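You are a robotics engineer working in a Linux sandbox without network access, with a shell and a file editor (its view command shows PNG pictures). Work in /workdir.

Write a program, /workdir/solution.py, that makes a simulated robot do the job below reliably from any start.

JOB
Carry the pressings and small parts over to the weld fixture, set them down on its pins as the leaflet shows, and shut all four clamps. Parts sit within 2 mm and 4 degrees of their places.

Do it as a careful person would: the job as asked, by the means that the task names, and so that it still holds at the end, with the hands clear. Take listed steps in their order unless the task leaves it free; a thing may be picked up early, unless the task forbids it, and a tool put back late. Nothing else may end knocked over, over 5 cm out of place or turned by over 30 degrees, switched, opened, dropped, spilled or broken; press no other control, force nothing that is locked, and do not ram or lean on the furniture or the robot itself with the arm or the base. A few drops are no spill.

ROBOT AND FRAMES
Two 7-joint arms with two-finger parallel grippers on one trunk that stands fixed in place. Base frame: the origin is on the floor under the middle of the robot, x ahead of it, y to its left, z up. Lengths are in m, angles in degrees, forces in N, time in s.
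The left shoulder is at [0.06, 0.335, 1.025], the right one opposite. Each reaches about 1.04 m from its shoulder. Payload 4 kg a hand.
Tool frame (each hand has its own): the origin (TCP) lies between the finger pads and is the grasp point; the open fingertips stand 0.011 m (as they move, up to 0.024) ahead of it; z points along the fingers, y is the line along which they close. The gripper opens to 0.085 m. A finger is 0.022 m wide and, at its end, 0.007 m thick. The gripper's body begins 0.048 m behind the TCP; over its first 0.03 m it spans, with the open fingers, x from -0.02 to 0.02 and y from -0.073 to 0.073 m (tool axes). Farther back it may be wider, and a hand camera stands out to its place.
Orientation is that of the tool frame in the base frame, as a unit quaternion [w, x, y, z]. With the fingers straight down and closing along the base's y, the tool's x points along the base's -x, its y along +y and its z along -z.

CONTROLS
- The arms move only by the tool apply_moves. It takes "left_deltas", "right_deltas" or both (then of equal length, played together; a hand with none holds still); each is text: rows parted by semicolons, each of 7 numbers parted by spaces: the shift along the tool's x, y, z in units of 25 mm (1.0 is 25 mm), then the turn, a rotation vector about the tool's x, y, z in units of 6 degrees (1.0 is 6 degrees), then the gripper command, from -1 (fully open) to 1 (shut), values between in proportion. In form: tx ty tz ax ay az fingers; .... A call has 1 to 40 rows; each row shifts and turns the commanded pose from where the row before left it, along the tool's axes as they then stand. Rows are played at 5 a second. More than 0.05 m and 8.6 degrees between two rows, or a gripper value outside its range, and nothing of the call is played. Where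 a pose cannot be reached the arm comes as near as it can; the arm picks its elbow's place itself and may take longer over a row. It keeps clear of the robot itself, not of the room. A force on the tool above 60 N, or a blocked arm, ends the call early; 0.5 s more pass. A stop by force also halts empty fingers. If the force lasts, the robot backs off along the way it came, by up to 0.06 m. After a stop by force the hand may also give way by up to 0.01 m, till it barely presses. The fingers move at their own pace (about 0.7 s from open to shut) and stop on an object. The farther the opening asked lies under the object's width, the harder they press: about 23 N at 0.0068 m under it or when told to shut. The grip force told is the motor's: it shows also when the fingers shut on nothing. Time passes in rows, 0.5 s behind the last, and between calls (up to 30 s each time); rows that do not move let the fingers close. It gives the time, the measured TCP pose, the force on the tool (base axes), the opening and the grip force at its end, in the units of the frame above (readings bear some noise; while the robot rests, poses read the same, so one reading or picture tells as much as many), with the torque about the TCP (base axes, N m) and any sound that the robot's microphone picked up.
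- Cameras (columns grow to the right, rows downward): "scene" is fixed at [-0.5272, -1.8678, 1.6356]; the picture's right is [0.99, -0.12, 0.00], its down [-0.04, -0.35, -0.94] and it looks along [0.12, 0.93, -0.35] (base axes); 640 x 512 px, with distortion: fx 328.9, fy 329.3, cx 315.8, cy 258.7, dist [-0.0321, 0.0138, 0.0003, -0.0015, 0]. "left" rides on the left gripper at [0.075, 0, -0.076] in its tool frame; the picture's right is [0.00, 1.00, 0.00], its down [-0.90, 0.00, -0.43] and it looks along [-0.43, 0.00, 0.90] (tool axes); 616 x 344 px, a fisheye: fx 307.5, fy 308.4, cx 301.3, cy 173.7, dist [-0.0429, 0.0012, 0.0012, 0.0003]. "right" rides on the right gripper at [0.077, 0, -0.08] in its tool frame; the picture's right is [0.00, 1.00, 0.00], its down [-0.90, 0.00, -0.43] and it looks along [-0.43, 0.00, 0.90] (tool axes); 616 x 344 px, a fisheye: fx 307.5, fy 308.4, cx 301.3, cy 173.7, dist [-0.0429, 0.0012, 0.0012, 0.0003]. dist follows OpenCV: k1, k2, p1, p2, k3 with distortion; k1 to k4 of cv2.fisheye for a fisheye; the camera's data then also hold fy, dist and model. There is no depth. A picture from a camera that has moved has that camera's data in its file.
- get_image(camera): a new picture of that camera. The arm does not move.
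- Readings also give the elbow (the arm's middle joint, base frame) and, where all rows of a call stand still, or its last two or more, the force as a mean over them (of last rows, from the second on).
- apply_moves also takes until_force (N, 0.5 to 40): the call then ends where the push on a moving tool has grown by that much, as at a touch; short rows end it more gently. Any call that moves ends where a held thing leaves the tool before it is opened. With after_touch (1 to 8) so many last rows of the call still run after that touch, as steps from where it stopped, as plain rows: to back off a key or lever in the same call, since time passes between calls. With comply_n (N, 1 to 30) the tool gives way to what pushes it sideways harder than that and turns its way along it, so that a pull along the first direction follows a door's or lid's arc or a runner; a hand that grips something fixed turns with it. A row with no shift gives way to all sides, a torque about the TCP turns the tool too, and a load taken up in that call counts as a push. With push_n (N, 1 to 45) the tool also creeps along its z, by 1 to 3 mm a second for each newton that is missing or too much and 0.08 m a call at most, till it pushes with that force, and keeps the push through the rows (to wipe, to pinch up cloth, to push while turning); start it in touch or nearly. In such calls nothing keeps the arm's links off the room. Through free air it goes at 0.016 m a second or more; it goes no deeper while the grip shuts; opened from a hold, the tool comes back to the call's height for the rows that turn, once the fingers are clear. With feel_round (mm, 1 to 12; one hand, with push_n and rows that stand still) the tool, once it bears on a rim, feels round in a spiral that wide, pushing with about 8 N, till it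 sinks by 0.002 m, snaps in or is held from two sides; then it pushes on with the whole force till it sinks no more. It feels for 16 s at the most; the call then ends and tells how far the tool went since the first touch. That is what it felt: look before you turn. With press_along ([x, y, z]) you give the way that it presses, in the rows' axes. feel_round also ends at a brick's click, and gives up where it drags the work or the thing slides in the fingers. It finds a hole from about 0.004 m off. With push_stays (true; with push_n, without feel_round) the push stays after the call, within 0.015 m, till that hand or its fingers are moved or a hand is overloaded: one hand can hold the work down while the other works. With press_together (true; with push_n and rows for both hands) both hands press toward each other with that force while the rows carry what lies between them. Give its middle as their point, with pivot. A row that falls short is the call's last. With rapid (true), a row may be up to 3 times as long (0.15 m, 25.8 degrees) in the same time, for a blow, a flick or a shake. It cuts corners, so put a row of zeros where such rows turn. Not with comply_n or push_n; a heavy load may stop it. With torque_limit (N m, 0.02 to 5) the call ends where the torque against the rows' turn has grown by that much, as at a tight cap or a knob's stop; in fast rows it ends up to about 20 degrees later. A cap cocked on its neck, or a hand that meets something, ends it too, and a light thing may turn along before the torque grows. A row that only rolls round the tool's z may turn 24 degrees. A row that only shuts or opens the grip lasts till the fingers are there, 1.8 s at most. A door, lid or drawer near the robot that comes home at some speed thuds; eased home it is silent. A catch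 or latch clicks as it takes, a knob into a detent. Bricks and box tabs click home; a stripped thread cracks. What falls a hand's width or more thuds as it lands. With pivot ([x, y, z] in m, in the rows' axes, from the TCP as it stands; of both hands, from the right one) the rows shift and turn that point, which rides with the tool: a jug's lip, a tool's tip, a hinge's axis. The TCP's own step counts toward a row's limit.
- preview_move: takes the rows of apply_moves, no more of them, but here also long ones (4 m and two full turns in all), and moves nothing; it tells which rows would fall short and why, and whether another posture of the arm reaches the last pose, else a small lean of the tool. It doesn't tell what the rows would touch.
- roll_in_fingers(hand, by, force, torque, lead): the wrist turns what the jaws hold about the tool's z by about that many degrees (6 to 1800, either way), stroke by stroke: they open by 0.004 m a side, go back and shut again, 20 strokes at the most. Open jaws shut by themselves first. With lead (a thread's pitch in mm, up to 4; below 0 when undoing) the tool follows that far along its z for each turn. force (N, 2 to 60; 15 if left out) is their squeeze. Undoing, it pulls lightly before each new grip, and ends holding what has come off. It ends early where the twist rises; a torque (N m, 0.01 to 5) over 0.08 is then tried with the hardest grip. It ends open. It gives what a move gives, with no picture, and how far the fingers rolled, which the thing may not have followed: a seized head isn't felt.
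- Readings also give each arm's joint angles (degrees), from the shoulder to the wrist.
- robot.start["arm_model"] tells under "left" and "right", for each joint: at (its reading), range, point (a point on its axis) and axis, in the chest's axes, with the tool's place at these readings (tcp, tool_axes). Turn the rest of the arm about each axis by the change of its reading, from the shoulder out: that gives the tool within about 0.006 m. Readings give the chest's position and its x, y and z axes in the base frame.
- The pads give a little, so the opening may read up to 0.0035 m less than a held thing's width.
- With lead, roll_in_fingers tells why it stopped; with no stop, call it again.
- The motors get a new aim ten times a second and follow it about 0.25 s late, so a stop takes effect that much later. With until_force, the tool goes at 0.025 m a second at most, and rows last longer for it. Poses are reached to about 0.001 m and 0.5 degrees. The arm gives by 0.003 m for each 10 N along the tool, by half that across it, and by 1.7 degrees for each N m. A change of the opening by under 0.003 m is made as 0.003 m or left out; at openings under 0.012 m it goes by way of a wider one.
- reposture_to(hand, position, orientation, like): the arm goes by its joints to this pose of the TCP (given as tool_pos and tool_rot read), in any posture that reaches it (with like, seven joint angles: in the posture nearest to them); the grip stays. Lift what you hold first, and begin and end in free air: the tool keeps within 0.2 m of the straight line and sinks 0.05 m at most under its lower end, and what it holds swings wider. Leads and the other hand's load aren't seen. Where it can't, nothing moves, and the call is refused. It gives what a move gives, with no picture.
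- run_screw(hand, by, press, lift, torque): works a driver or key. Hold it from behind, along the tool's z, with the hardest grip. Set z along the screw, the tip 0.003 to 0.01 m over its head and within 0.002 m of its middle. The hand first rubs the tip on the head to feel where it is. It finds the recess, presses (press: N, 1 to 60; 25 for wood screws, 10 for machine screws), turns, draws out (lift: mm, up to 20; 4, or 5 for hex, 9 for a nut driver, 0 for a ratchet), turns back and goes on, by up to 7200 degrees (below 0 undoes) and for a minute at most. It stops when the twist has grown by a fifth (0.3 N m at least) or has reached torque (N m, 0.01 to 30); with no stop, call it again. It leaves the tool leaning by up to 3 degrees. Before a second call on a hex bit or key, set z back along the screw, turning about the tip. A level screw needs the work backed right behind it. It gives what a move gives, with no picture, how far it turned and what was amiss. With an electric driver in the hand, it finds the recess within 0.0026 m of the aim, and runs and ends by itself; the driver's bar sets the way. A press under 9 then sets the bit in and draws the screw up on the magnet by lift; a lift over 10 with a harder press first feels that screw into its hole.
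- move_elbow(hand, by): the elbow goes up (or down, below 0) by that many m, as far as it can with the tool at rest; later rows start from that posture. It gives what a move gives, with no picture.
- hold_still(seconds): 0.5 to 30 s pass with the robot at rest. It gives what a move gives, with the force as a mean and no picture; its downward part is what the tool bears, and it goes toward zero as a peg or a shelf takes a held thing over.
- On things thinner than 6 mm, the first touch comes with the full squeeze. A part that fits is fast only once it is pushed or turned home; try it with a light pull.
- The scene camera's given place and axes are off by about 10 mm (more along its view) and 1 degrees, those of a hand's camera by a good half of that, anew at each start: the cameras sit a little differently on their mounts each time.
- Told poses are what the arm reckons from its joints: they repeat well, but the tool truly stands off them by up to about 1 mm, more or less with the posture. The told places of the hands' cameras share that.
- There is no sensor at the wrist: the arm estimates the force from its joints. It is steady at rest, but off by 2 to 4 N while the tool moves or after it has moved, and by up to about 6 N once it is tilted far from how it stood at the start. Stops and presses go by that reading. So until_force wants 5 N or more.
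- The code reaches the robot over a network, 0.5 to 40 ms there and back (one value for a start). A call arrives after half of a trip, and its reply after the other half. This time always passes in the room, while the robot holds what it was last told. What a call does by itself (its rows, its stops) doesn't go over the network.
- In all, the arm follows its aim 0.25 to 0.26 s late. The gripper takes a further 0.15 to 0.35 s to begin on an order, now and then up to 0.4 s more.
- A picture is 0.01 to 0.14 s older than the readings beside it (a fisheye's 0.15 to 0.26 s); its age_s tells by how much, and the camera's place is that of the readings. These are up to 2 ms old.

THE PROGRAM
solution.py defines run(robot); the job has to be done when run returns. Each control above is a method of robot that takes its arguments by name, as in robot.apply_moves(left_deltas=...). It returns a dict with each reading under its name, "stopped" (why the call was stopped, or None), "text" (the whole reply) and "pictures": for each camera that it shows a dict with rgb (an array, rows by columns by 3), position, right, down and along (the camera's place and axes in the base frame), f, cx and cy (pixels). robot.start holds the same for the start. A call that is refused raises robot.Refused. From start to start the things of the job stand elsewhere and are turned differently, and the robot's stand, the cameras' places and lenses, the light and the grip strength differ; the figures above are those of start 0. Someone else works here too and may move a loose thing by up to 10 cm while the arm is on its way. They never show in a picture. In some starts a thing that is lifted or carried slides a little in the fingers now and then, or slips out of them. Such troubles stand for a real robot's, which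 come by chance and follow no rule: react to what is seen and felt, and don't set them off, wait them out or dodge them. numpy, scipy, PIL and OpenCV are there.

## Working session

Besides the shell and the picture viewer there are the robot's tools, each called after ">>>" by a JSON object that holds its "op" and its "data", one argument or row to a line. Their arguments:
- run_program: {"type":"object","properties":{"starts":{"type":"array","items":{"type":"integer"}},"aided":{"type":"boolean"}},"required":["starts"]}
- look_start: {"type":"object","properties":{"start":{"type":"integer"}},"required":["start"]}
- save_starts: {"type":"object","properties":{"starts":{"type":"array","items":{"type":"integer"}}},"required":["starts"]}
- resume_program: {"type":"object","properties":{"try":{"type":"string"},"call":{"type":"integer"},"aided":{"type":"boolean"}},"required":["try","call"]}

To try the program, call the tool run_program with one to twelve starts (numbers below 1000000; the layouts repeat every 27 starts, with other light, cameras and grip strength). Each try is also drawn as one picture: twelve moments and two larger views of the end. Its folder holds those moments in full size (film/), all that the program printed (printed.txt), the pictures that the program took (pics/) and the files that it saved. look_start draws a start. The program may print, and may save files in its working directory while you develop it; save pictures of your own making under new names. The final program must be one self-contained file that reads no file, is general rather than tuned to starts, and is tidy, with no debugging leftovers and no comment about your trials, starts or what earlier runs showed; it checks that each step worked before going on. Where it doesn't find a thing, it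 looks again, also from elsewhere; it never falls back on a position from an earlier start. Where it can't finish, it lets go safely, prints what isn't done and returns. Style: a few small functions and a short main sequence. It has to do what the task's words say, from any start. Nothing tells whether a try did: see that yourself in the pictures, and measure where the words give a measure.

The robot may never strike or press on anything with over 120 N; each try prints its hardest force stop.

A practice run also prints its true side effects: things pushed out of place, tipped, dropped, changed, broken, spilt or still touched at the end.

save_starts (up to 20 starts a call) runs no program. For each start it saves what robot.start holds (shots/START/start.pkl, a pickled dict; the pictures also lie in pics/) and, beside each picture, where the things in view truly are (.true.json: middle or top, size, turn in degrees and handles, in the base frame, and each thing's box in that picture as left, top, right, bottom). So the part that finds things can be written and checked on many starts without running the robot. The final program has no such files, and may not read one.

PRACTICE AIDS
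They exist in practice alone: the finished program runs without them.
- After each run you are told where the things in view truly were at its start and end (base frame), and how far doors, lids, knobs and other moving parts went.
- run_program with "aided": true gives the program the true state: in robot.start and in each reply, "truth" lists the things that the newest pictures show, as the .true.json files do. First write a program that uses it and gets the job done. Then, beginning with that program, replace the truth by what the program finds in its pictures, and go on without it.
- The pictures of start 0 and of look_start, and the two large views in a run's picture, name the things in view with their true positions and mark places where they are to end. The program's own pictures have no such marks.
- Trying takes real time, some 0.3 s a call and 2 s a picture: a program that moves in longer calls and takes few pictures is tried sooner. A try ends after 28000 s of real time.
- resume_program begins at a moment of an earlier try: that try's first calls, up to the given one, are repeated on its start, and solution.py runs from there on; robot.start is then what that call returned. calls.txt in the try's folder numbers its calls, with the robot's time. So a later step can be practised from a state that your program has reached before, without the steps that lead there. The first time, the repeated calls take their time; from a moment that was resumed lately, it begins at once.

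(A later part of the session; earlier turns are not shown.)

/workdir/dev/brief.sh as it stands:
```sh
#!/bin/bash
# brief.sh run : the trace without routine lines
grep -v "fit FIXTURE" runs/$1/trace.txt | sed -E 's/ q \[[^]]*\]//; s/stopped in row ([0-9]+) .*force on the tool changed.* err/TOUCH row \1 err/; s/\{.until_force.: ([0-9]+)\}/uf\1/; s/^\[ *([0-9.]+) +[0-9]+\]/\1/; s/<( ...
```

>>> {"op": "run_program", "data": {
  "starts": [209,210,211,212,213,214,218,225,227,231,235,236]
}}

```text
start 209: the program ran to its end; ended at 572 s after 316 calls; force stops 0; side effects: none; picture: runs/029_start209/film.png
truly, at the start (base frame, m): black floor pressing middle [0.715, 0.37, 0.777], turned 0.0 degrees; silver reinforcement channel middle [0.533, -0.303, 0.748], turned -102.0 degrees; black cross member middle [0.715, -0.405, 0.779], turned 0.0 degrees; gold crush tube middle [0.584, 0.205, 0.753], turned 158.0 degrees; silver seat bracket middle [0.633, 0.257, 0.751], turned 175.0 degrees; coppered weld nut middle [0.56, 0.007, 0.747], turned 160.0 degrees; gold crush tube middle [0.51, 0.404, 0.753], turned -101.0 degrees; silver seat bracket middle [0.548, -0.077, 0.751], turned 119.0 degrees; coppered weld nut middle [0.729, -0.255, 0.747], turned -142.0 degrees; right front clamp lever middle [0.6, -0.128, 0.805], turned to 95.0 degrees (shut 0.0, open 95.0); left front clamp lever middle [0.6, 0.088, 0.805], turned to 95.0 degrees (shut 0.0, open 95.0); left end clamp lever middle [0.715, 0.183, 0.835], turned to 95.0 degrees (shut 0.0, open 95.0); right end clamp lever middle [0.715, -0.223, 0.835], turned to 95.0 degrees (shut 0.0, open 95.0)
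truly, at the end (base frame, m): black floor pressing middle [0.721, -0.02, 0.795], turned -90.0 degrees; silver reinforcement channel middle [0.715, -0.021, 0.792], turned -90.0 degrees; black cross member middle [0.715, -0.021, 0.799], turned 90.0 degrees; silver seat bracket middle [0.715, 0.05, 0.806], turned 89.0 degrees; coppered weld nut middle [0.715, 0.05, 0.823], turned 150.0 degrees; silver seat bracket middle [0.716, -0.091, 0.806], turned 90.0 degrees; coppered weld nut middle [0.715, -0.09, 0.823], turned 149.0 degrees
truly, parts that move: right front clamp lever turns from 0 (shut) to 95 (open) degrees: 95 at the start, -0 to 95 on the way, 0 at the end; left front clamp lever turns from 0 (shut) to 95 (open) degrees: 95 at the start, -0 to 95 on the way, -0 at the end; left end clamp lever turns from 0 (shut) to 95 (open) degrees: 95 at the start, -0 to 95 on the way, -0 at the end; right end clamp lever turns from 0 (shut) to 95 (open) degrees: 95 at the start, -0 to 95 on the way, -0 at the end

start 210: the program ran to its end; ended at 548 s after 309 calls; force stops 0; side effects: none; picture: runs/029_start210/film.png
truly, at the start (base frame, m): black floor pressing middle [0.715, 0.47, 0.777], turned 0.0 degrees; silver reinforcement channel middle [0.771, -0.182, 0.748], turned -167.0 degrees; black cross member middle [0.715, -0.305, 0.779], turned 0.0 degrees; gold crush tube middle [0.791, 0.298, 0.753], turned -156.0 degrees; silver seat bracket middle [0.512, 0.15, 0.751], turned 79.0 degrees; coppered weld nut middle [0.547, 0.0, 0.747], turned -135.0 degrees; gold crush tube middle [0.539, 0.075, 0.753], turned -108.0 degrees; silver seat bracket middle [0.534, -0.334, 0.751], turned 159.0 degrees; coppered weld nut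 middle [0.591, 0.138, 0.747], turned 47.0 degrees; right front clamp lever middle [0.6, -0.028, 0.805], turned to 95.0 degrees (shut 0.0, open 95.0); right end clamp lever middle [0.715, -0.123, 0.835], turned to 95.0 degrees (shut 0.0, open 95.0); left front clamp lever middle [0.6, 0.188, 0.805], turned to 95.0 degrees (shut 0.0, open 95.0); left end clamp lever middle [0.715, 0.283, 0.835], turned to 95.0 degrees (shut 0.0, open 95.0)
truly, at the end (base frame, m): black floor pressing middle [0.721, 0.08, 0.795], turned -90.0 degrees; silver reinforcement channel middle [0.715, 0.08, 0.792], turned -90.0 degrees; black cross member middle [0.715, 0.08, 0.799], turned 90.0 degrees; silver seat bracket middle [0.715, 0.15, 0.806], turned 90.0 degrees; coppered weld nut middle [0.715, 0.01, 0.823], turned -151.0 degrees; silver seat bracket middle [0.715, 0.01, 0.806], turned 90.0 degrees; coppered weld nut middle [0.715, 0.15, 0.823], turned 34.0 degrees
truly, parts that move: right front clamp lever turns from 0 (shut) to 95 (open) degrees: 95 at the start, -0 to 95 on the way, -0 at the end; right end clamp lever turns from 0 (shut) to 95 (open) degrees: 95 at the start, -0 to 95 on the way, -0 at the end; left front clamp lever turns from 0 (shut) to 95 (open) degrees: 95 at the start, -0 to 95 on the way, -0 at the end; left end clamp lever turns from 0 (shut) to 95 (open) degrees: 95 at the start, -0 to 95 on the way, 0 at the end

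start 211: the program ran to its end; ended at 486 s after 291 calls; force stops 0; side effects: none; picture: runs/029_start211/film.png
truly, at the start (base frame, m): black floor pressing middle [0.732, -0.279, 0.777], turned -45.0 degrees; silver reinforcement channel middle [0.156, -0.589, 0.748], turned 46.0 degrees; black cross member middle [0.184, -0.827, 0.779], turned -45.0 degrees; gold crush tube middle [0.633, -0.326, 0.753], turned 14.0 degrees; silver seat bracket middle [0.682, -0.409, 0.751], turned -93.0 degrees; coppered weld nut middle [0.296, -0.493, 0.747], turned 110.0 degrees; gold crush tube middle [0.514, -0.259, 0.753], turned 135.0 degrees; silver seat bracket middle [0.227, -0.722, 0.751], turned -38.0 degrees; coppered weld nut middle [0.348, -0.807, 0.747], turned 98.0 degrees; right front clamp lever middle [0.299, -0.55, 0.805], turned to 95.0 degrees (shut 0.0, open 95.0); right end clamp lever middle [0.313, -0.698, 0.835], turned to 95.0 degrees (shut 0.0, open 95.0); left front clamp lever middle [0.451, -0.398, 0.805], turned to 95.0 degrees (shut 0.0, open 95.0); left end clamp lever middle [0.599, -0.412, 0.835], turned to 95.0 degrees (shut 0.0, open 95.0)
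truly, at the end (base frame, m): black floor pressing middle [0.46, -0.559, 0.795], turned -135.0 degrees; silver reinforcement channel middle [0.456, -0.555, 0.792], turned -135.0 degrees; black cross member middle [0.456, -0.555, 0.799], turned 45.0 degrees; gold crush tube middle [0.506, -0.506, 0.799], turned -15.0 degrees; silver seat bracket middle [0.506, -0.506, 0.806], turned -134.0 degrees; coppered weld nut middle [0.505, -0.506, 0.823], turned -135.0 degrees; gold crush tube middle [0.406, -0.604, 0.799], turned 76.0 degrees; silver seat bracket middle [0.407, -0.604, 0.806], turned 45.0 degrees; coppered weld nut middle [0.406, -0.605, 0.823], turned 165.0 degrees; right front clamp lever middle [0.33, -0.581, 0.835], turned to -0.0 degrees (shut 0.0, open 95.0); right end clamp lever middle [0.344, -0.667, 0.862], turned to -0.0 degrees (shut 0.0, open 95.0); left front clamp lever middle [0.482, -0.429, 0.835], turned to -0.0 degrees (shut 0.0, open 95.0); left end clamp lever middle [0.568, -0.443, 0.862], turned to 0.1 degrees (shut 0.0, open 95.0)
truly, parts that move: right front clamp lever turns from 0 (shut) to 95 (open) degrees: 95 at the start, -0 to 95 on the way, -0 at the end; right end clamp lever turns from 0 (shut) to 95 (open) degrees: 95 at the start, -0 to 95 on the way, -0 at the end; left front clamp lever turns from 0 (shut) to 95 (open) degrees: 95 at the start, -0 to 95 on the way, -0 at the end; left end clamp lever turns from 0 (shut) to 95 (open) degrees: 95 at the start, -0 to 95 on the way, 0.1 at the end

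start 212: the program ran to its end; ended at 534 s after 309 calls; force stops 0; side effects: none; picture: runs/029_start212/film.png
truly, at the start (base frame, m): black floor pressing middle [0.713, 0.283, 0.777], turned -22.0 degrees; silver reinforcement channel middle [0.538, -0.541, 0.748], turned 81.0 degrees; black cross member middle [0.715, -0.505, 0.779], turned 0.0 degrees; gold crush tube middle [0.508, -0.23, 0.753], turned -1.0 degrees; silver seat bracket middle [0.748, 0.179, 0.751], turned 148.0 degrees; coppered weld nut middle [0.61, 0.141, 0.747], turned 9.0 degrees; gold crush tube middle [0.665, 0.114, 0.753], turned -128.0 degrees; silver seat bracket middle [0.834, -0.399, 0.751], turned -118.0 degrees; coppered weld nut middle [0.583, -0.255, 0.747], turned 125.0 degrees; right front clamp lever middle [0.6, -0.228, 0.805], turned to 95.0 degrees (shut 0.0, open 95.0); right end clamp lever middle [0.715, -0.323, 0.835], turned to 95.0 degrees (shut 0.0, open 95.0); left end clamp lever middle [0.715, 0.083, 0.835], turned to 95.0 degrees (shut 0.0, open 95.0); left front clamp lever middle [0.6, -0.012, 0.805], turned to 95.0 degrees (shut 0.0, open 95.0)
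truly, at the end (base frame, m): black floor pressing middle [0.721, -0.12, 0.795], turned -90.0 degrees; silver reinforcement channel middle [0.715, -0.12, 0.792], turned 90.0 degrees; black cross member middle [0.715, -0.12, 0.799], turned 90.0 degrees; silver seat bracket middle [0.715, -0.05, 0.806], turned 90.0 degrees; coppered weld nut middle [0.715, -0.05, 0.823], turned -30.0 degrees; silver seat bracket middle [0.715, -0.19, 0.806], turned -90.0 degrees; coppered weld nut middle [0.715, -0.19, 0.823], turned 90.0 degrees
truly, parts that move: right front clamp lever turns from 0 (shut) to 95 (open) degrees: 95 at the start, -0 to 95 on the way, -0 at the end; right end clamp lever turns from 0 (shut) to 95 (open) degrees: 95 at the start, -0 to 95 on the way, -0 at the end; left end clamp lever turns from 0 (shut) to 95 (open) degrees: 95 at the start, -0 to 95 on the way, -0 at the end; left front clamp lever turns from 0 (shut) to 95 (open) degrees: 95 at the start, -0 to 95 on the way, 0 at the end

start 213: the program ran to its end; ended at 524 s after 303 calls; force stops 0; side effects: none; picture: runs/029_start213/film.png
truly, at the start (base frame, m): black floor pressing middle [0.715, 0.32, 0.777], turned 0.0 degrees; silver reinforcement channel middle [0.521, -0.343, 0.748], turned -83.0 degrees; black cross member middle [0.715, -0.455, 0.779], turned 0.0 degrees; gold crush tube middle [0.505, 0.089, 0.753], turned 156.0 degrees; silver seat bracket middle [0.582, 0.187, 0.751], turned -179.0 degrees; coppered weld nut middle [0.546, -0.031, 0.747], turned 10.0 degrees; gold crush tube middle [0.717, 0.195, 0.753], turned -158.0 degrees; silver seat bracket middle [0.773, -0.314, 0.751], turned -36.0 degrees; coppered weld nut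 middle [0.53, -0.094, 0.747], turned -89.0 degrees; right front clamp lever middle [0.6, -0.178, 0.805], turned to 95.0 degrees (shut 0.0, open 95.0); left front clamp lever middle [0.6, 0.038, 0.805], turned to 95.0 degrees (shut 0.0, open 95.0); left end clamp lever middle [0.715, 0.133, 0.835], turned to 95.0 degrees (shut 0.0, open 95.0); right end clamp lever middle [0.715, -0.273, 0.835], turned to 95.0 degrees (shut 0.0, open 95.0)
truly, at the end (base frame, m): black floor pressing middle [0.721, -0.071, 0.795], turned -90.0 degrees; silver reinforcement channel middle [0.715, -0.07, 0.792], turned -90.0 degrees; black cross member middle [0.715, -0.07, 0.799], turned 90.0 degrees; silver seat bracket middle [0.715, 0.0, 0.806], turned -89.0 degrees; coppered weld nut middle [0.715, 0.0, 0.823], turned 30.0 degrees; silver seat bracket middle [0.716, -0.14, 0.806], turned 89.0 degrees; coppered weld nut middle [0.715, -0.14, 0.823], turned -91.0 degrees
truly, parts that move: right front clamp lever turns from 0 (shut) to 95 (open) degrees: 95 at the start, -0 to 95 on the way, -0 at the end; left front clamp lever turns from 0 (shut) to 95 (open) degrees: 95 at the start, -0 to 95 on the way, 0 at the end; left end clamp lever turns from 0 (shut) to 95 (open) degrees: 95 at the start, -0 to 95 on the way, -0 at the end; right end clamp lever turns from 0 (shut) to 95 (open) degrees: 95 at the start, -0 to 95 on the way, 0.1 at the end

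start 214: the program ran to its end; ended at 525 s after 312 calls; force stops 0; side effects: none; picture: runs/029_start214/film.png
truly, at the start (base frame, m): black floor pressing middle [0.715, 0.37, 0.777], turned 0.0 degrees; silver reinforcement channel middle [0.526, -0.317, 0.748], turned -100.0 degrees; black cross member middle [0.715, -0.405, 0.779], turned 0.0 degrees; gold crush tube middle [0.847, 0.474, 0.753], turned 72.0 degrees; silver seat bracket middle [0.63, 0.231, 0.751], turned -115.0 degrees; coppered weld nut middle [0.573, 0.149, 0.747], turned -22.0 degrees; gold crush tube middle [0.568, 0.042, 0.753], turned -1.0 degrees; silver seat bracket middle [0.658, -0.281, 0.751], turned -103.0 degrees; coppered weld nut middle [0.521, -0.093, 0.747], turned 17.0 degrees; right front clamp lever middle [0.6, -0.128, 0.805], turned to 95.0 degrees (shut 0.0, open 95.0); right end clamp lever middle [0.715, -0.223, 0.835], turned to 95.0 degrees (shut 0.0, open 95.0); left front clamp lever middle [0.6, 0.088, 0.805], turned to 95.0 degrees (shut 0.0, open 95.0); left end clamp lever middle [0.715, 0.183, 0.835], turned to 95.0 degrees (shut 0.0, open 95.0)
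truly, at the end (base frame, m): black floor pressing middle [0.721, -0.02, 0.795], turned -90.0 degrees; silver reinforcement channel middle [0.715, -0.02, 0.792], turned -90.0 degrees; black cross member middle [0.715, -0.02, 0.799], turned 90.0 degrees; silver seat bracket middle [0.715, 0.049, 0.806], turned -90.0 degrees; coppered weld nut middle [0.715, 0.05, 0.823], turned -31.0 degrees; silver seat bracket middle [0.715, -0.09, 0.806], turned -90.0 degrees; coppered weld nut middle [0.715, -0.09, 0.823], turned 30.0 degrees
truly, parts that move: right front clamp lever turns from 0 (shut) to 95 (open) degrees: 95 at the start, -0 to 95 on the way, -0 at the end; right end clamp lever turns from 0 (shut) to 95 (open) degrees: 95 at the start, -0 to 95 on the way, -0 at the end; left front clamp lever turns from 0 (shut) to 95 (open) degrees: 95 at the start, -0 to 95 on the way, -0 at the end; left end clamp lever turns from 0 (shut) to 95 (open) degrees: 95 at the start, -0 to 95 on the way, -0 at the end

start 218: the program ran to its end; ended at 574 s after 319 calls; force stops 0; side effects: none; picture: runs/029_start218/film.png
truly, at the start (base frame, m): black floor pressing middle [0.715, 0.37, 0.777], turned 0.0 degrees; silver reinforcement channel middle [0.541, -0.354, 0.748], turned -91.0 degrees; black cross member middle [0.715, -0.405, 0.779], turned 0.0 degrees; gold crush tube middle [0.6, 0.28, 0.753], turned -147.0 degrees; silver seat bracket middle [0.813, 0.482, 0.751], turned -105.0 degrees; coppered weld nut middle [0.524, 0.366, 0.747], turned 34.0 degrees; gold crush tube middle [0.547, 0.231, 0.753], turned 155.0 degrees; silver seat bracket middle [0.618, -0.273, 0.751], turned 170.0 degrees; coppered weld nut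 middle [0.54, -0.212, 0.747], turned 115.0 degrees; right front clamp lever middle [0.6, -0.128, 0.805], turned to 95.0 degrees (shut 0.0, open 95.0); left front clamp lever middle [0.6, 0.088, 0.805], turned to 95.0 degrees (shut 0.0, open 95.0); left end clamp lever middle [0.715, 0.183, 0.835], turned to 95.0 degrees (shut 0.0, open 95.0); right end clamp lever middle [0.715, -0.223, 0.835], turned to 95.0 degrees (shut 0.0, open 95.0)
truly, at the end (base frame, m): black floor pressing middle [0.721, -0.02, 0.795], turned -90.0 degrees; silver reinforcement channel middle [0.715, -0.021, 0.792], turned -90.0 degrees; black cross member middle [0.715, -0.021, 0.799], turned 90.0 degrees; silver seat bracket middle [0.715, 0.049, 0.806], turned -90.0 degrees; coppered weld nut middle [0.715, 0.05, 0.823], turned 29.0 degrees; silver seat bracket middle [0.715, -0.091, 0.806], turned -91.0 degrees; coppered weld nut middle [0.715, -0.09, 0.823], turned 149.0 degrees
truly, parts that move: right front clamp lever turns from 0 (shut) to 95 (open) degrees: 95 at the start, -0 to 95 on the way, -0 at the end; left front clamp lever turns from 0 (shut) to 95 (open) degrees: 95 at the start, -0 to 95 on the way, 0 at the end; left end clamp lever turns from 0 (shut) to 95 (open) degrees: 95 at the start, -0 to 95 on the way, -0 at the end; right end clamp lever turns from 0 (shut) to 95 (open) degrees: 95 at the start, -0 to 95 on the way, -0 at the end

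start 225: the program ran to its end; ended at 565 s after 316 calls; force stops 0; side effects: none; picture: runs/029_start225/film.png
truly, at the start (base frame, m): black floor pressing middle [0.715, 0.37, 0.777], turned 0.0 degrees; silver reinforcement channel middle [0.567, -0.345, 0.748], turned -84.0 degrees; black cross member middle [0.715, -0.405, 0.779], turned 0.0 degrees; gold crush tube middle [0.616, 0.24, 0.753], turned -31.0 degrees; silver seat bracket middle [0.837, 0.19, 0.751], turned 16.0 degrees; coppered weld nut middle [0.736, 0.251, 0.747], turned -68.0 degrees; gold crush tube middle [0.543, -0.098, 0.753], turned 102.0 degrees; silver seat bracket middle [0.759, -0.285, 0.751], turned 42.0 degrees; coppered weld nut middle [0.512, 0.019, 0.747], turned -48.0 degrees; right front clamp lever middle [0.6, -0.128, 0.805], turned to 95.0 degrees (shut 0.0, open 95.0); right end clamp lever middle [0.715, -0.223, 0.835], turned to 95.0 degrees (shut 0.0, open 95.0); left front clamp lever middle [0.6, 0.088, 0.805], turned to 95.0 degrees (shut 0.0, open 95.0); left end clamp lever middle [0.715, 0.183, 0.835], turned to 95.0 degrees (shut 0.0, open 95.0)
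truly, at the end (base frame, m): black floor pressing middle [0.721, -0.02, 0.795], turned -90.0 degrees; silver reinforcement channel middle [0.715, -0.02, 0.792], turned -90.0 degrees; black cross member middle [0.715, -0.02, 0.799], turned 90.0 degrees; silver seat bracket middle [0.715, 0.05, 0.806], turned -92.0 degrees; coppered weld nut middle [0.715, 0.05, 0.823], turned -30.0 degrees; silver seat bracket middle [0.715, -0.09, 0.806], turned 90.0 degrees; coppered weld nut middle [0.715, -0.091, 0.823], turned -29.0 degrees
truly, parts that move: right front clamp lever turns from 0 (shut) to 95 (open) degrees: 95 at the start, -0 to 95 on the way, -0 at the end; right end clamp lever turns from 0 (shut) to 95 (open) degrees: 95 at the start, -0 to 95 on the way, -0 at the end; left front clamp lever turns from 0 (shut) to 95 (open) degrees: 95 at the start, -0 to 95 on the way, -0 at the end; left end clamp lever turns from 0 (shut) to 95 (open) degrees: 95 at the start, -0 to 95 on the way, 0 at the end

start 227: the program ran to its end; ended at 864 s after 457 calls; force stops 0; side effects: none; picture: runs/029_start227/film.png
truly, at the start (base frame, m): black floor pressing middle [0.585, 0.366, 0.772], turned -1.0 degrees; silver reinforcement channel middle [0.666, -0.272, 0.748], turned -4.0 degrees; black cross member middle [0.715, -0.405, 0.779], turned 0.0 degrees; gold crush tube middle [0.523, 0.236, 0.753], turned 103.0 degrees; silver seat bracket middle [0.531, 0.457, 0.751], turned -23.0 degrees; coppered weld nut middle [0.567, -0.124, 0.747], turned 120.0 degrees; gold crush tube middle [0.522, 0.127, 0.753], turned -58.0 degrees; silver seat bracket middle [0.557, -0.01, 0.751], turned -110.0 degrees; coppered weld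 nut middle [0.7, -0.328, 0.747], turned -136.0 degrees; left front clamp lever middle [0.6, 0.088, 0.805], turned to 95.0 degrees (shut 0.0, open 95.0); left end clamp lever middle [0.715, 0.183, 0.835], turned to 95.0 degrees (shut 0.0, open 95.0); right front clamp lever middle [0.6, -0.128, 0.805], turned to 95.0 degrees (shut 0.0, open 95.0); right end clamp lever middle [0.715, -0.223, 0.835], turned to 95.0 degrees (shut 0.0, open 95.0)
truly, at the end (base frame, m): black floor pressing middle [0.721, -0.02, 0.795], turned -90.0 degrees; silver reinforcement channel middle [0.715, -0.02, 0.792], turned 90.0 degrees; black cross member middle [0.715, -0.02, 0.799], turned 90.0 degrees; silver seat bracket middle [0.715, 0.051, 0.806], turned -91.0 degrees; coppered weld nut middle [0.715, 0.05, 0.823], turned 150.0 degrees; silver seat bracket middle [0.715, -0.089, 0.806], turned -90.0 degrees; coppered weld nut middle [0.715, -0.09, 0.823], turned -150.0 degrees
truly, parts that move: left front clamp lever turns from 0 (shut) to 95 (open) degrees: 95 at the start, -0 to 95 on the way, -0 at the end; left end clamp lever turns from 0 (shut) to 95 (open) degrees: 95 at the start, -0 to 95 on the way, -0 at the end; right front clamp lever turns from 0 (shut) to 95 (open) degrees: 95 at the start, -0 to 95 on the way, -0 at the end; right end clamp lever turns from 0 (shut) to 95 (open) degrees: 95 at the start, -0 to 95 on the way, -0 at the end

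start 231: the program ran to its end; ended at 678 s after 383 calls; force stops 0; side effects: none; picture: runs/029_start231/film.png
truly, at the start (base frame, m): black floor pressing middle [0.715, 0.37, 0.777], turned 0.0 degrees; silver reinforcement channel middle [0.542, -0.378, 0.748], turned -96.0 degrees; black cross member middle [0.715, -0.405, 0.779], turned 0.0 degrees; gold crush tube middle [0.526, 0.03, 0.753], turned 53.0 degrees; silver seat bracket middle [0.795, 0.212, 0.751], turned 69.0 degrees; coppered weld nut middle [0.529, -0.106, 0.747], turned -8.0 degrees; gold crush tube middle [0.569, 0.177, 0.753], turned 80.0 degrees; silver seat bracket middle [0.617, -0.294, 0.751], turned -48.0 degrees; coppered weld nut middle [0.523, -0.043, 0.747], turned -114.0 degrees; right front clamp lever middle [0.6, -0.128, 0.805], turned to 95.0 degrees (shut 0.0, open 95.0); right end clamp lever middle [0.715, -0.223, 0.835], turned to 95.0 degrees (shut 0.0, open 95.0); left front clamp lever middle [0.6, 0.088, 0.805], turned to 95.0 degrees (shut 0.0, open 95.0); left end clamp lever middle [0.715, 0.183, 0.835], turned to 95.0 degrees (shut 0.0, open 95.0)
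truly, at the end (base frame, m): black floor pressing middle [0.721, -0.021, 0.795], turned -90.0 degrees; silver reinforcement channel middle [0.715, -0.021, 0.792], turned -90.0 degrees; black cross member middle [0.715, -0.02, 0.799], turned 90.0 degrees; silver seat bracket middle [0.715, 0.05, 0.806], turned 90.0 degrees; coppered weld nut middle [0.715, -0.09, 0.823], turned 30.0 degrees; silver seat bracket middle [0.715, -0.09, 0.806], turned -90.0 degrees; coppered weld nut middle [0.715, 0.05, 0.823], turned -90.0 degrees
truly, parts that move: right front clamp lever turns from 0 (shut) to 95 (open) degrees: 95 at the start, -0 to 95 on the way, 0 at the end; right end clamp lever turns from 0 (shut) to 95 (open) degrees: 95 at the start, -0 to 95 on the way, -0 at the end; left front clamp lever turns from 0 (shut) to 95 (open) degrees: 95 at the start, -0 to 95 on the way, -0 at the end; left end clamp lever turns from 0 (shut) to 95 (open) degrees: 95 at the start, -0 to 95 on the way, -0 at the end

start 235: the program ran to its end; ended at 564 s after 316 calls; force stops 0; side effects: none; picture: runs/029_start235/film.png
truly, at the start (base frame, m): black floor pressing middle [0.715, 0.37, 0.777], turned 0.0 degrees; silver reinforcement channel middle [0.529, -0.374, 0.748], turned -94.0 degrees; black cross member middle [0.715, -0.405, 0.779], turned 0.0 degrees; gold crush tube middle [0.511, 0.366, 0.753], turned 159.0 degrees; silver seat bracket middle [0.807, 0.257, 0.751], turned -149.0 degrees; coppered weld nut middle [0.564, 0.191, 0.747], turned 44.0 degrees; gold crush tube middle [0.635, 0.258, 0.753], turned -21.0 degrees; silver seat bracket middle [0.531, -0.128, 0.751], turned -6.0 degrees; coppered weld nut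 middle [0.87, -0.306, 0.747], turned -42.0 degrees; left front clamp lever middle [0.6, 0.088, 0.805], turned to 95.0 degrees (shut 0.0, open 95.0); left end clamp lever middle [0.715, 0.183, 0.835], turned to 95.0 degrees (shut 0.0, open 95.0); right front clamp lever middle [0.6, -0.128, 0.805], turned to 95.0 degrees (shut 0.0, open 95.0); right end clamp lever middle [0.715, -0.223, 0.835], turned to 95.0 degrees (shut 0.0, open 95.0)
truly, at the end (base frame, m): black floor pressing middle [0.721, -0.02, 0.795], turned -90.0 degrees; silver reinforcement channel middle [0.715, -0.02, 0.792], turned -90.0 degrees; black cross member middle [0.715, -0.02, 0.799], turned 90.0 degrees; silver seat bracket middle [0.715, 0.05, 0.806], turned 90.0 degrees; coppered weld nut middle [0.715, 0.05, 0.823], turned 30.0 degrees; silver seat bracket middle [0.715, -0.09, 0.806], turned 90.0 degrees; coppered weld nut middle [0.715, -0.09, 0.823], turned -30.0 degrees
truly, parts that move: left front clamp lever turns from 0 (shut) to 95 (open) degrees: 95 at the start, -0 to 95 on the way, -0 at the end; left end clamp lever turns from 0 (shut) to 95 (open) degrees: 95 at the start, -0 to 95 on the way, -0 at the end; right front clamp lever turns from 0 (shut) to 95 (open) degrees: 95 at the start, -0 to 95 on the way, -0 at the end; right end clamp lever turns from 0 (shut) to 95 (open) degrees: 95 at the start, -0 to 95 on the way, -0 at the end

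start 236: the program ran to its end; ended at 576 s after 322 calls; force stops 0; side effects: none; picture: runs/029_start236/film.png
truly, at the start (base frame, m): black floor pressing middle [0.715, 0.37, 0.777], turned 0.0 degrees; silver reinforcement channel middle [0.533, -0.303, 0.748], turned -102.0 degrees; black cross member middle [0.715, -0.405, 0.779], turned 0.0 degrees; gold crush tube middle [0.584, 0.205, 0.753], turned 158.0 degrees; silver seat bracket middle [0.633, 0.257, 0.751], turned 175.0 degrees; coppered weld nut middle [0.56, 0.007, 0.747], turned 160.0 degrees; gold crush tube middle [0.51, 0.404, 0.753], turned -101.0 degrees; silver seat bracket middle [0.548, -0.077, 0.751], turned 119.0 degrees; coppered weld nut middle [0.729, -0.255, 0.747], turned -142.0 degrees; left front clamp lever middle [0.6, 0.088, 0.805], turned to 95.0 degrees (shut 0.0, open 95.0); right front clamp lever middle [0.6, -0.128, 0.805], turned to 95.0 degrees (shut 0.0, open 95.0); left end clamp lever middle [0.715, 0.183, 0.835], turned to 95.0 degrees (shut 0.0, open 95.0); right end clamp lever middle [0.715, -0.223, 0.835], turned to 95.0 degrees (shut 0.0, open 95.0)
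truly, at the end (base frame, m): black floor pressing middle [0.721, -0.02, 0.795], turned -90.0 degrees; silver reinforcement channel middle [0.715, -0.02, 0.792], turned -90.0 degrees; black cross member middle [0.715, -0.02, 0.799], turned 90.0 degrees; silver seat bracket middle [0.716, 0.05, 0.806], turned 90.0 degrees; coppered weld nut middle [0.715, 0.05, 0.823], turned 150.0 degrees; silver seat bracket middle [0.715, -0.09, 0.806], turned 90.0 degrees; coppered weld nut middle [0.715, -0.09, 0.823], turned 150.0 degrees
truly, parts that move: left front clamp lever turns from 0 (shut) to 95 (open) degrees: 95 at the start, -0 to 95 on the way, -0 at the end; right front clamp lever turns from 0 (shut) to 95 (open) degrees: 95 at the start, -0 to 95 on the way, -0 at the end; left end clamp lever turns from 0 (shut) to 95 (open) degrees: 95 at the start, -0 to 95 on the way, -0 at the end; right end clamp lever turns from 0 (shut) to 95 (open) degrees: 95 at the start, -0 to 95 on the way, -0 at the end
```

```bash
cd /workdir && cp -r src /tmp/src_v8 && for r in runs/029_start*; do echo "== $r: $(cat $r/printed.txt | tail -3 | tr '\n' '|')"; grep -E "refit<let_go.*TUBE|TUBE.*let_go" $r/trace.txt | head -4; done; cat dev/story.py
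```

```text
== runs/029_start209: 
[192.7  331]     fit TUBE refit<let_go q 0.66 moved [ 0.3 -0.2 -0.1  0.2  0.1  0. ] [-0.3 69.  45.5] yaw 0.1 tilt 0.3 
[221.4  373]     fit TUBE refit<let_go q 0.89 moved [ 0.2 -0.4  0.2  0.2  0.1  0. ] [  0.2 -71.   45.7] yaw -0.0 tilt 0.3 
== runs/029_start210: 
[214.4  370]     fit TUBE refit<let_go q 0.79 moved [ 0.2  0.3  0.1 -0.   0.1 -0. ] [-0.1 70.5 45.4] yaw 0.0 tilt 0.4 
[242.1  410]     fit TUBE refit<let_go q 0.79 moved [ 0.2 -0.2 -0.   0.1  0.1  0. ] [  0.5 -70.3  44.8] yaw -0.0 tilt 0.4 
== runs/029_start211: 
[191.7  340]     fit TUBE refit<let_go q 0.74 moved [ 0.1 -0.  -0.   0.1  0.1  0. ] [ 0.3 70.3 45.2] yaw 0.1 tilt 0.4 
[220.9  381]     fit TUBE refit<let_go q 0.78 moved [-0.2  0.3  0.2 -0.1 -0.1  0. ] [  0.  -69.6  45.3] yaw -0.0 tilt 0.2 
== runs/029_start212: 
[206.4  330]     fit TUBE refit<let_go q 0.66 moved [-0.1  0.3  0.2 -0.1 -0.1  0. ] [-1.9 71.5 45.8] yaw 0.3 tilt 0.2 
[234.1  371]     fit TUBE refit<let_go q 0.66 moved [ 0.1 -0.   0.1 -0.   0.  -0. ] [ -1.2 -68.5  45.7] yaw 0.2 tilt 0.2 
== runs/029_start213: 
[195.6  327]     fit TUBE refit<let_go q 0.84 moved [ 0.1 -0.1 -0.2 -0.   0.1  0. ] [-0.2 69.1 45.4] yaw 0.1 tilt 0.3 
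[238.2  384]     fit TUBE refit<let_go q 0.72 moved [ 0.3  0.2  0.1 -0.   0.1 -0. ] [ -0.1 -70.   45. ] yaw 0.1 tilt 0.3 
== runs/029_start214: 
[190.9  335]     fit TUBE refit<let_go q 0.68 moved [-0.  -0.3  0.   0.1  0.   0. ] [-0.2 69.4 45.3] yaw 0.0 tilt 0.4 
[230.9  383]     fit TUBE refit<let_go q 0.60 moved [ 0.2 -0.6 -0.2  0.2  0.1  0. ] [  1.  -71.4  45.3] yaw -0.1 tilt 0.3 
== runs/029_start218: 
[195.8  332]     fit TUBE refit<let_go q 0.76 moved [ 0.  -0.3  0.2  0.1 -0.   0. ] [-0.4 68.8 45.7] yaw 0.0 tilt 0.2 
[226.4  377]     fit TUBE refit<let_go q 0.60 moved [ 0.1 -0.1  0.2  0.1 -0.   0. ] [  0.4 -71.1  45.3] yaw 0.0 tilt 0.3 
== runs/029_start225: 
[195.6  344]     fit TUBE refit<let_go q 0.80 moved [ 0.  -0.1 -0.   0.1  0.1  0. ] [-0.2 69.9 45.2] yaw 0.0 tilt 0.4 
[223.6  386]     fit TUBE refit<let_go q 0.83 moved [-0.1 -0.2  0.1 -0.  -0.   0. ] [ -0.3 -70.7  45.3] yaw -0.0 tilt 0.2 
== runs/029_start227: 
[218.2  350]     fit TUBE refit<let_go q 0.63 moved [-0.1 -0.2 -0.   0.1 -0.   0. ] [-0.8 69.  45.4] yaw -0.1 tilt 0.3 
[247.0  396]     fit TUBE refit<let_go q 0.78 moved [ 0.2 -0.4 -0.1  0.1  0.1  0. ] [ -1.1 -71.1  45.2] yaw -0.2 tilt 0.4 
== runs/029_start231: 
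[252.3  413]     fit TUBE refit<let_go q 0.64 moved [-0.2 -0.2 -0.   0.1 -0.   0. ] [-0.3 69.3 45.3] yaw 0.0 tilt 0.3 
[281.7  458]     fit TUBE refit<let_go q 0.69 moved [ 0.1 -0.2  0.3  0.1 -0.1  0. ] [  0.5 -70.9  45.5] yaw -0.0 tilt 0.2 
== runs/029_start235: 
[190.1  337]     fit TUBE refit<let_go q 0.47 moved [0.1 0.3 0.  0.  0.  0. ] [ 0.7 70.5 45.4] yaw -0.0 tilt 0.3 
[220.7  378]     fit TUBE refit<let_go q 0.78 moved [ 0.1 -0.2  0.3  0.  -0.  -0. ] [  0.4 -70.5  45.4] yaw -0.1 tilt 0.2 
== runs/029_start236: 
[193.3  355]     fit TUBE refit<let_go q 0.53 moved [ 0.3  0.4 -0.2  0.   0.2  0. ] [ 0.  70.7 45.1] yaw 0.1 tilt 0.4 
[195.6  361]     fit TUBE refit<let_go q 0.73 moved [-0.3 -0.1 -0.5  0.  -0.2  0. ] [-0.6 70.1 44.7] yaw 0.0 tilt 0.1 
[224.4  402]     fit TUBE refit<let_go q 0.65 moved [ 0.3 -0.2  0.2  0.1  0.1  0. ] [  0.5 -70.7  45.3] yaw 0.0 tilt 0.3 
"""one line for each try at a part"""
import sys,re,subprocess
def story(run):
    txt=subprocess.run(['/workdir/dev/brief.sh',run],capture_output=True,text=True).stdout.split('\n'); out=[]; true=''; cur=''; name=''
    for l in txt:
        if 'TRUE' in l:
            t=[x for x in l.split('TRUE')[1].split(';') if x.strip() and float(re.search(r'(\S+)\]',x)[1])<45]
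            true=';'.join(re.sub(r'\.\d','',x).replace(' yaw ',' y').replace(' tilt ',' t').strip() for x in t) or true
        if 'look #' in l: n=re.search(r'#(\d+)',l)[1]
        if ' PLAN ' in l:
            m=re.search(r'PLAN (\S+) \[(\S+) (\S+) .*?yaw (\S+) .*cost (\S+)(?: (\w)\w+ w (\S+) tilt (\S+) .*to \[(\S+) (\S+) (\S+)\])?',l)
            s='%s %.0f,%.0f y%.0f c%s'%(m[1],float(m[2]),float(m[3]),float(m[4]),m[5])+(' %s w%s t%s>%.0f,%.0f'%(m[6],m[7],m[8],float(m[9]),float(m[10])) if m[6] else '')
            cur+=('\n%s '%l.split()[0] if not cur.endswith('|') else '')+s+'|'
        elif 'grip<pick_up' in l or 'grip<take' in l: cur+=' W'+re.search(r' w (\S+)',l)[1]
        elif 'FAIL' in l: cur+=' FAIL:'+l.split()[2].split('<')[0]+':'+('touch' if 'TOUCH' in l else 'left' if 'left the tool' in l else 'reach' if 'REACH' in l else 'other')
        elif 'DRAGPLAN' in l: cur+=' FAIL:'+l.split(None,1)[1]
        elif ' CLAMP ' in l and '-> 95' in l: cur+=' FAIL:'+l.split(None,1)[1]
        elif 'DROP' in l: cur+=' DROP '+l.split()[-1]
        elif 'SOUGHT' in l:
            m=re.search(r'True (\S+) \[(\S+) (\S+) .*yaw (\S+)',l); cur+=' => #%s '%n+('%s %.0f,%.0f y%.0f'%(m[1],float(m[2]),float(m[3]),float(m[4])) if m else 'NOT FOUND')+' (%s) TRUE %s'%(' '.join(ms[-4:]),true); true=''
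        elif 'SEEK' in l: ms=[]; true=''
        elif 'match search<inspect' in l: ms.append(re.sub(r'[A-Z]','',l.split()[3])+':'+l.split()[4][1:])
        elif '>>>' in l: cur+=' '+l[:60]
    lines=[x for x in cur.split('\n') if '=>' in x or 'FAIL' in x or '>>>' in x or 'ALL' in sys.argv]
    print('==',run); print('\n'.join(lines))
for r in sys.argv[1:]:
    if r!='ALL': story(r)
```

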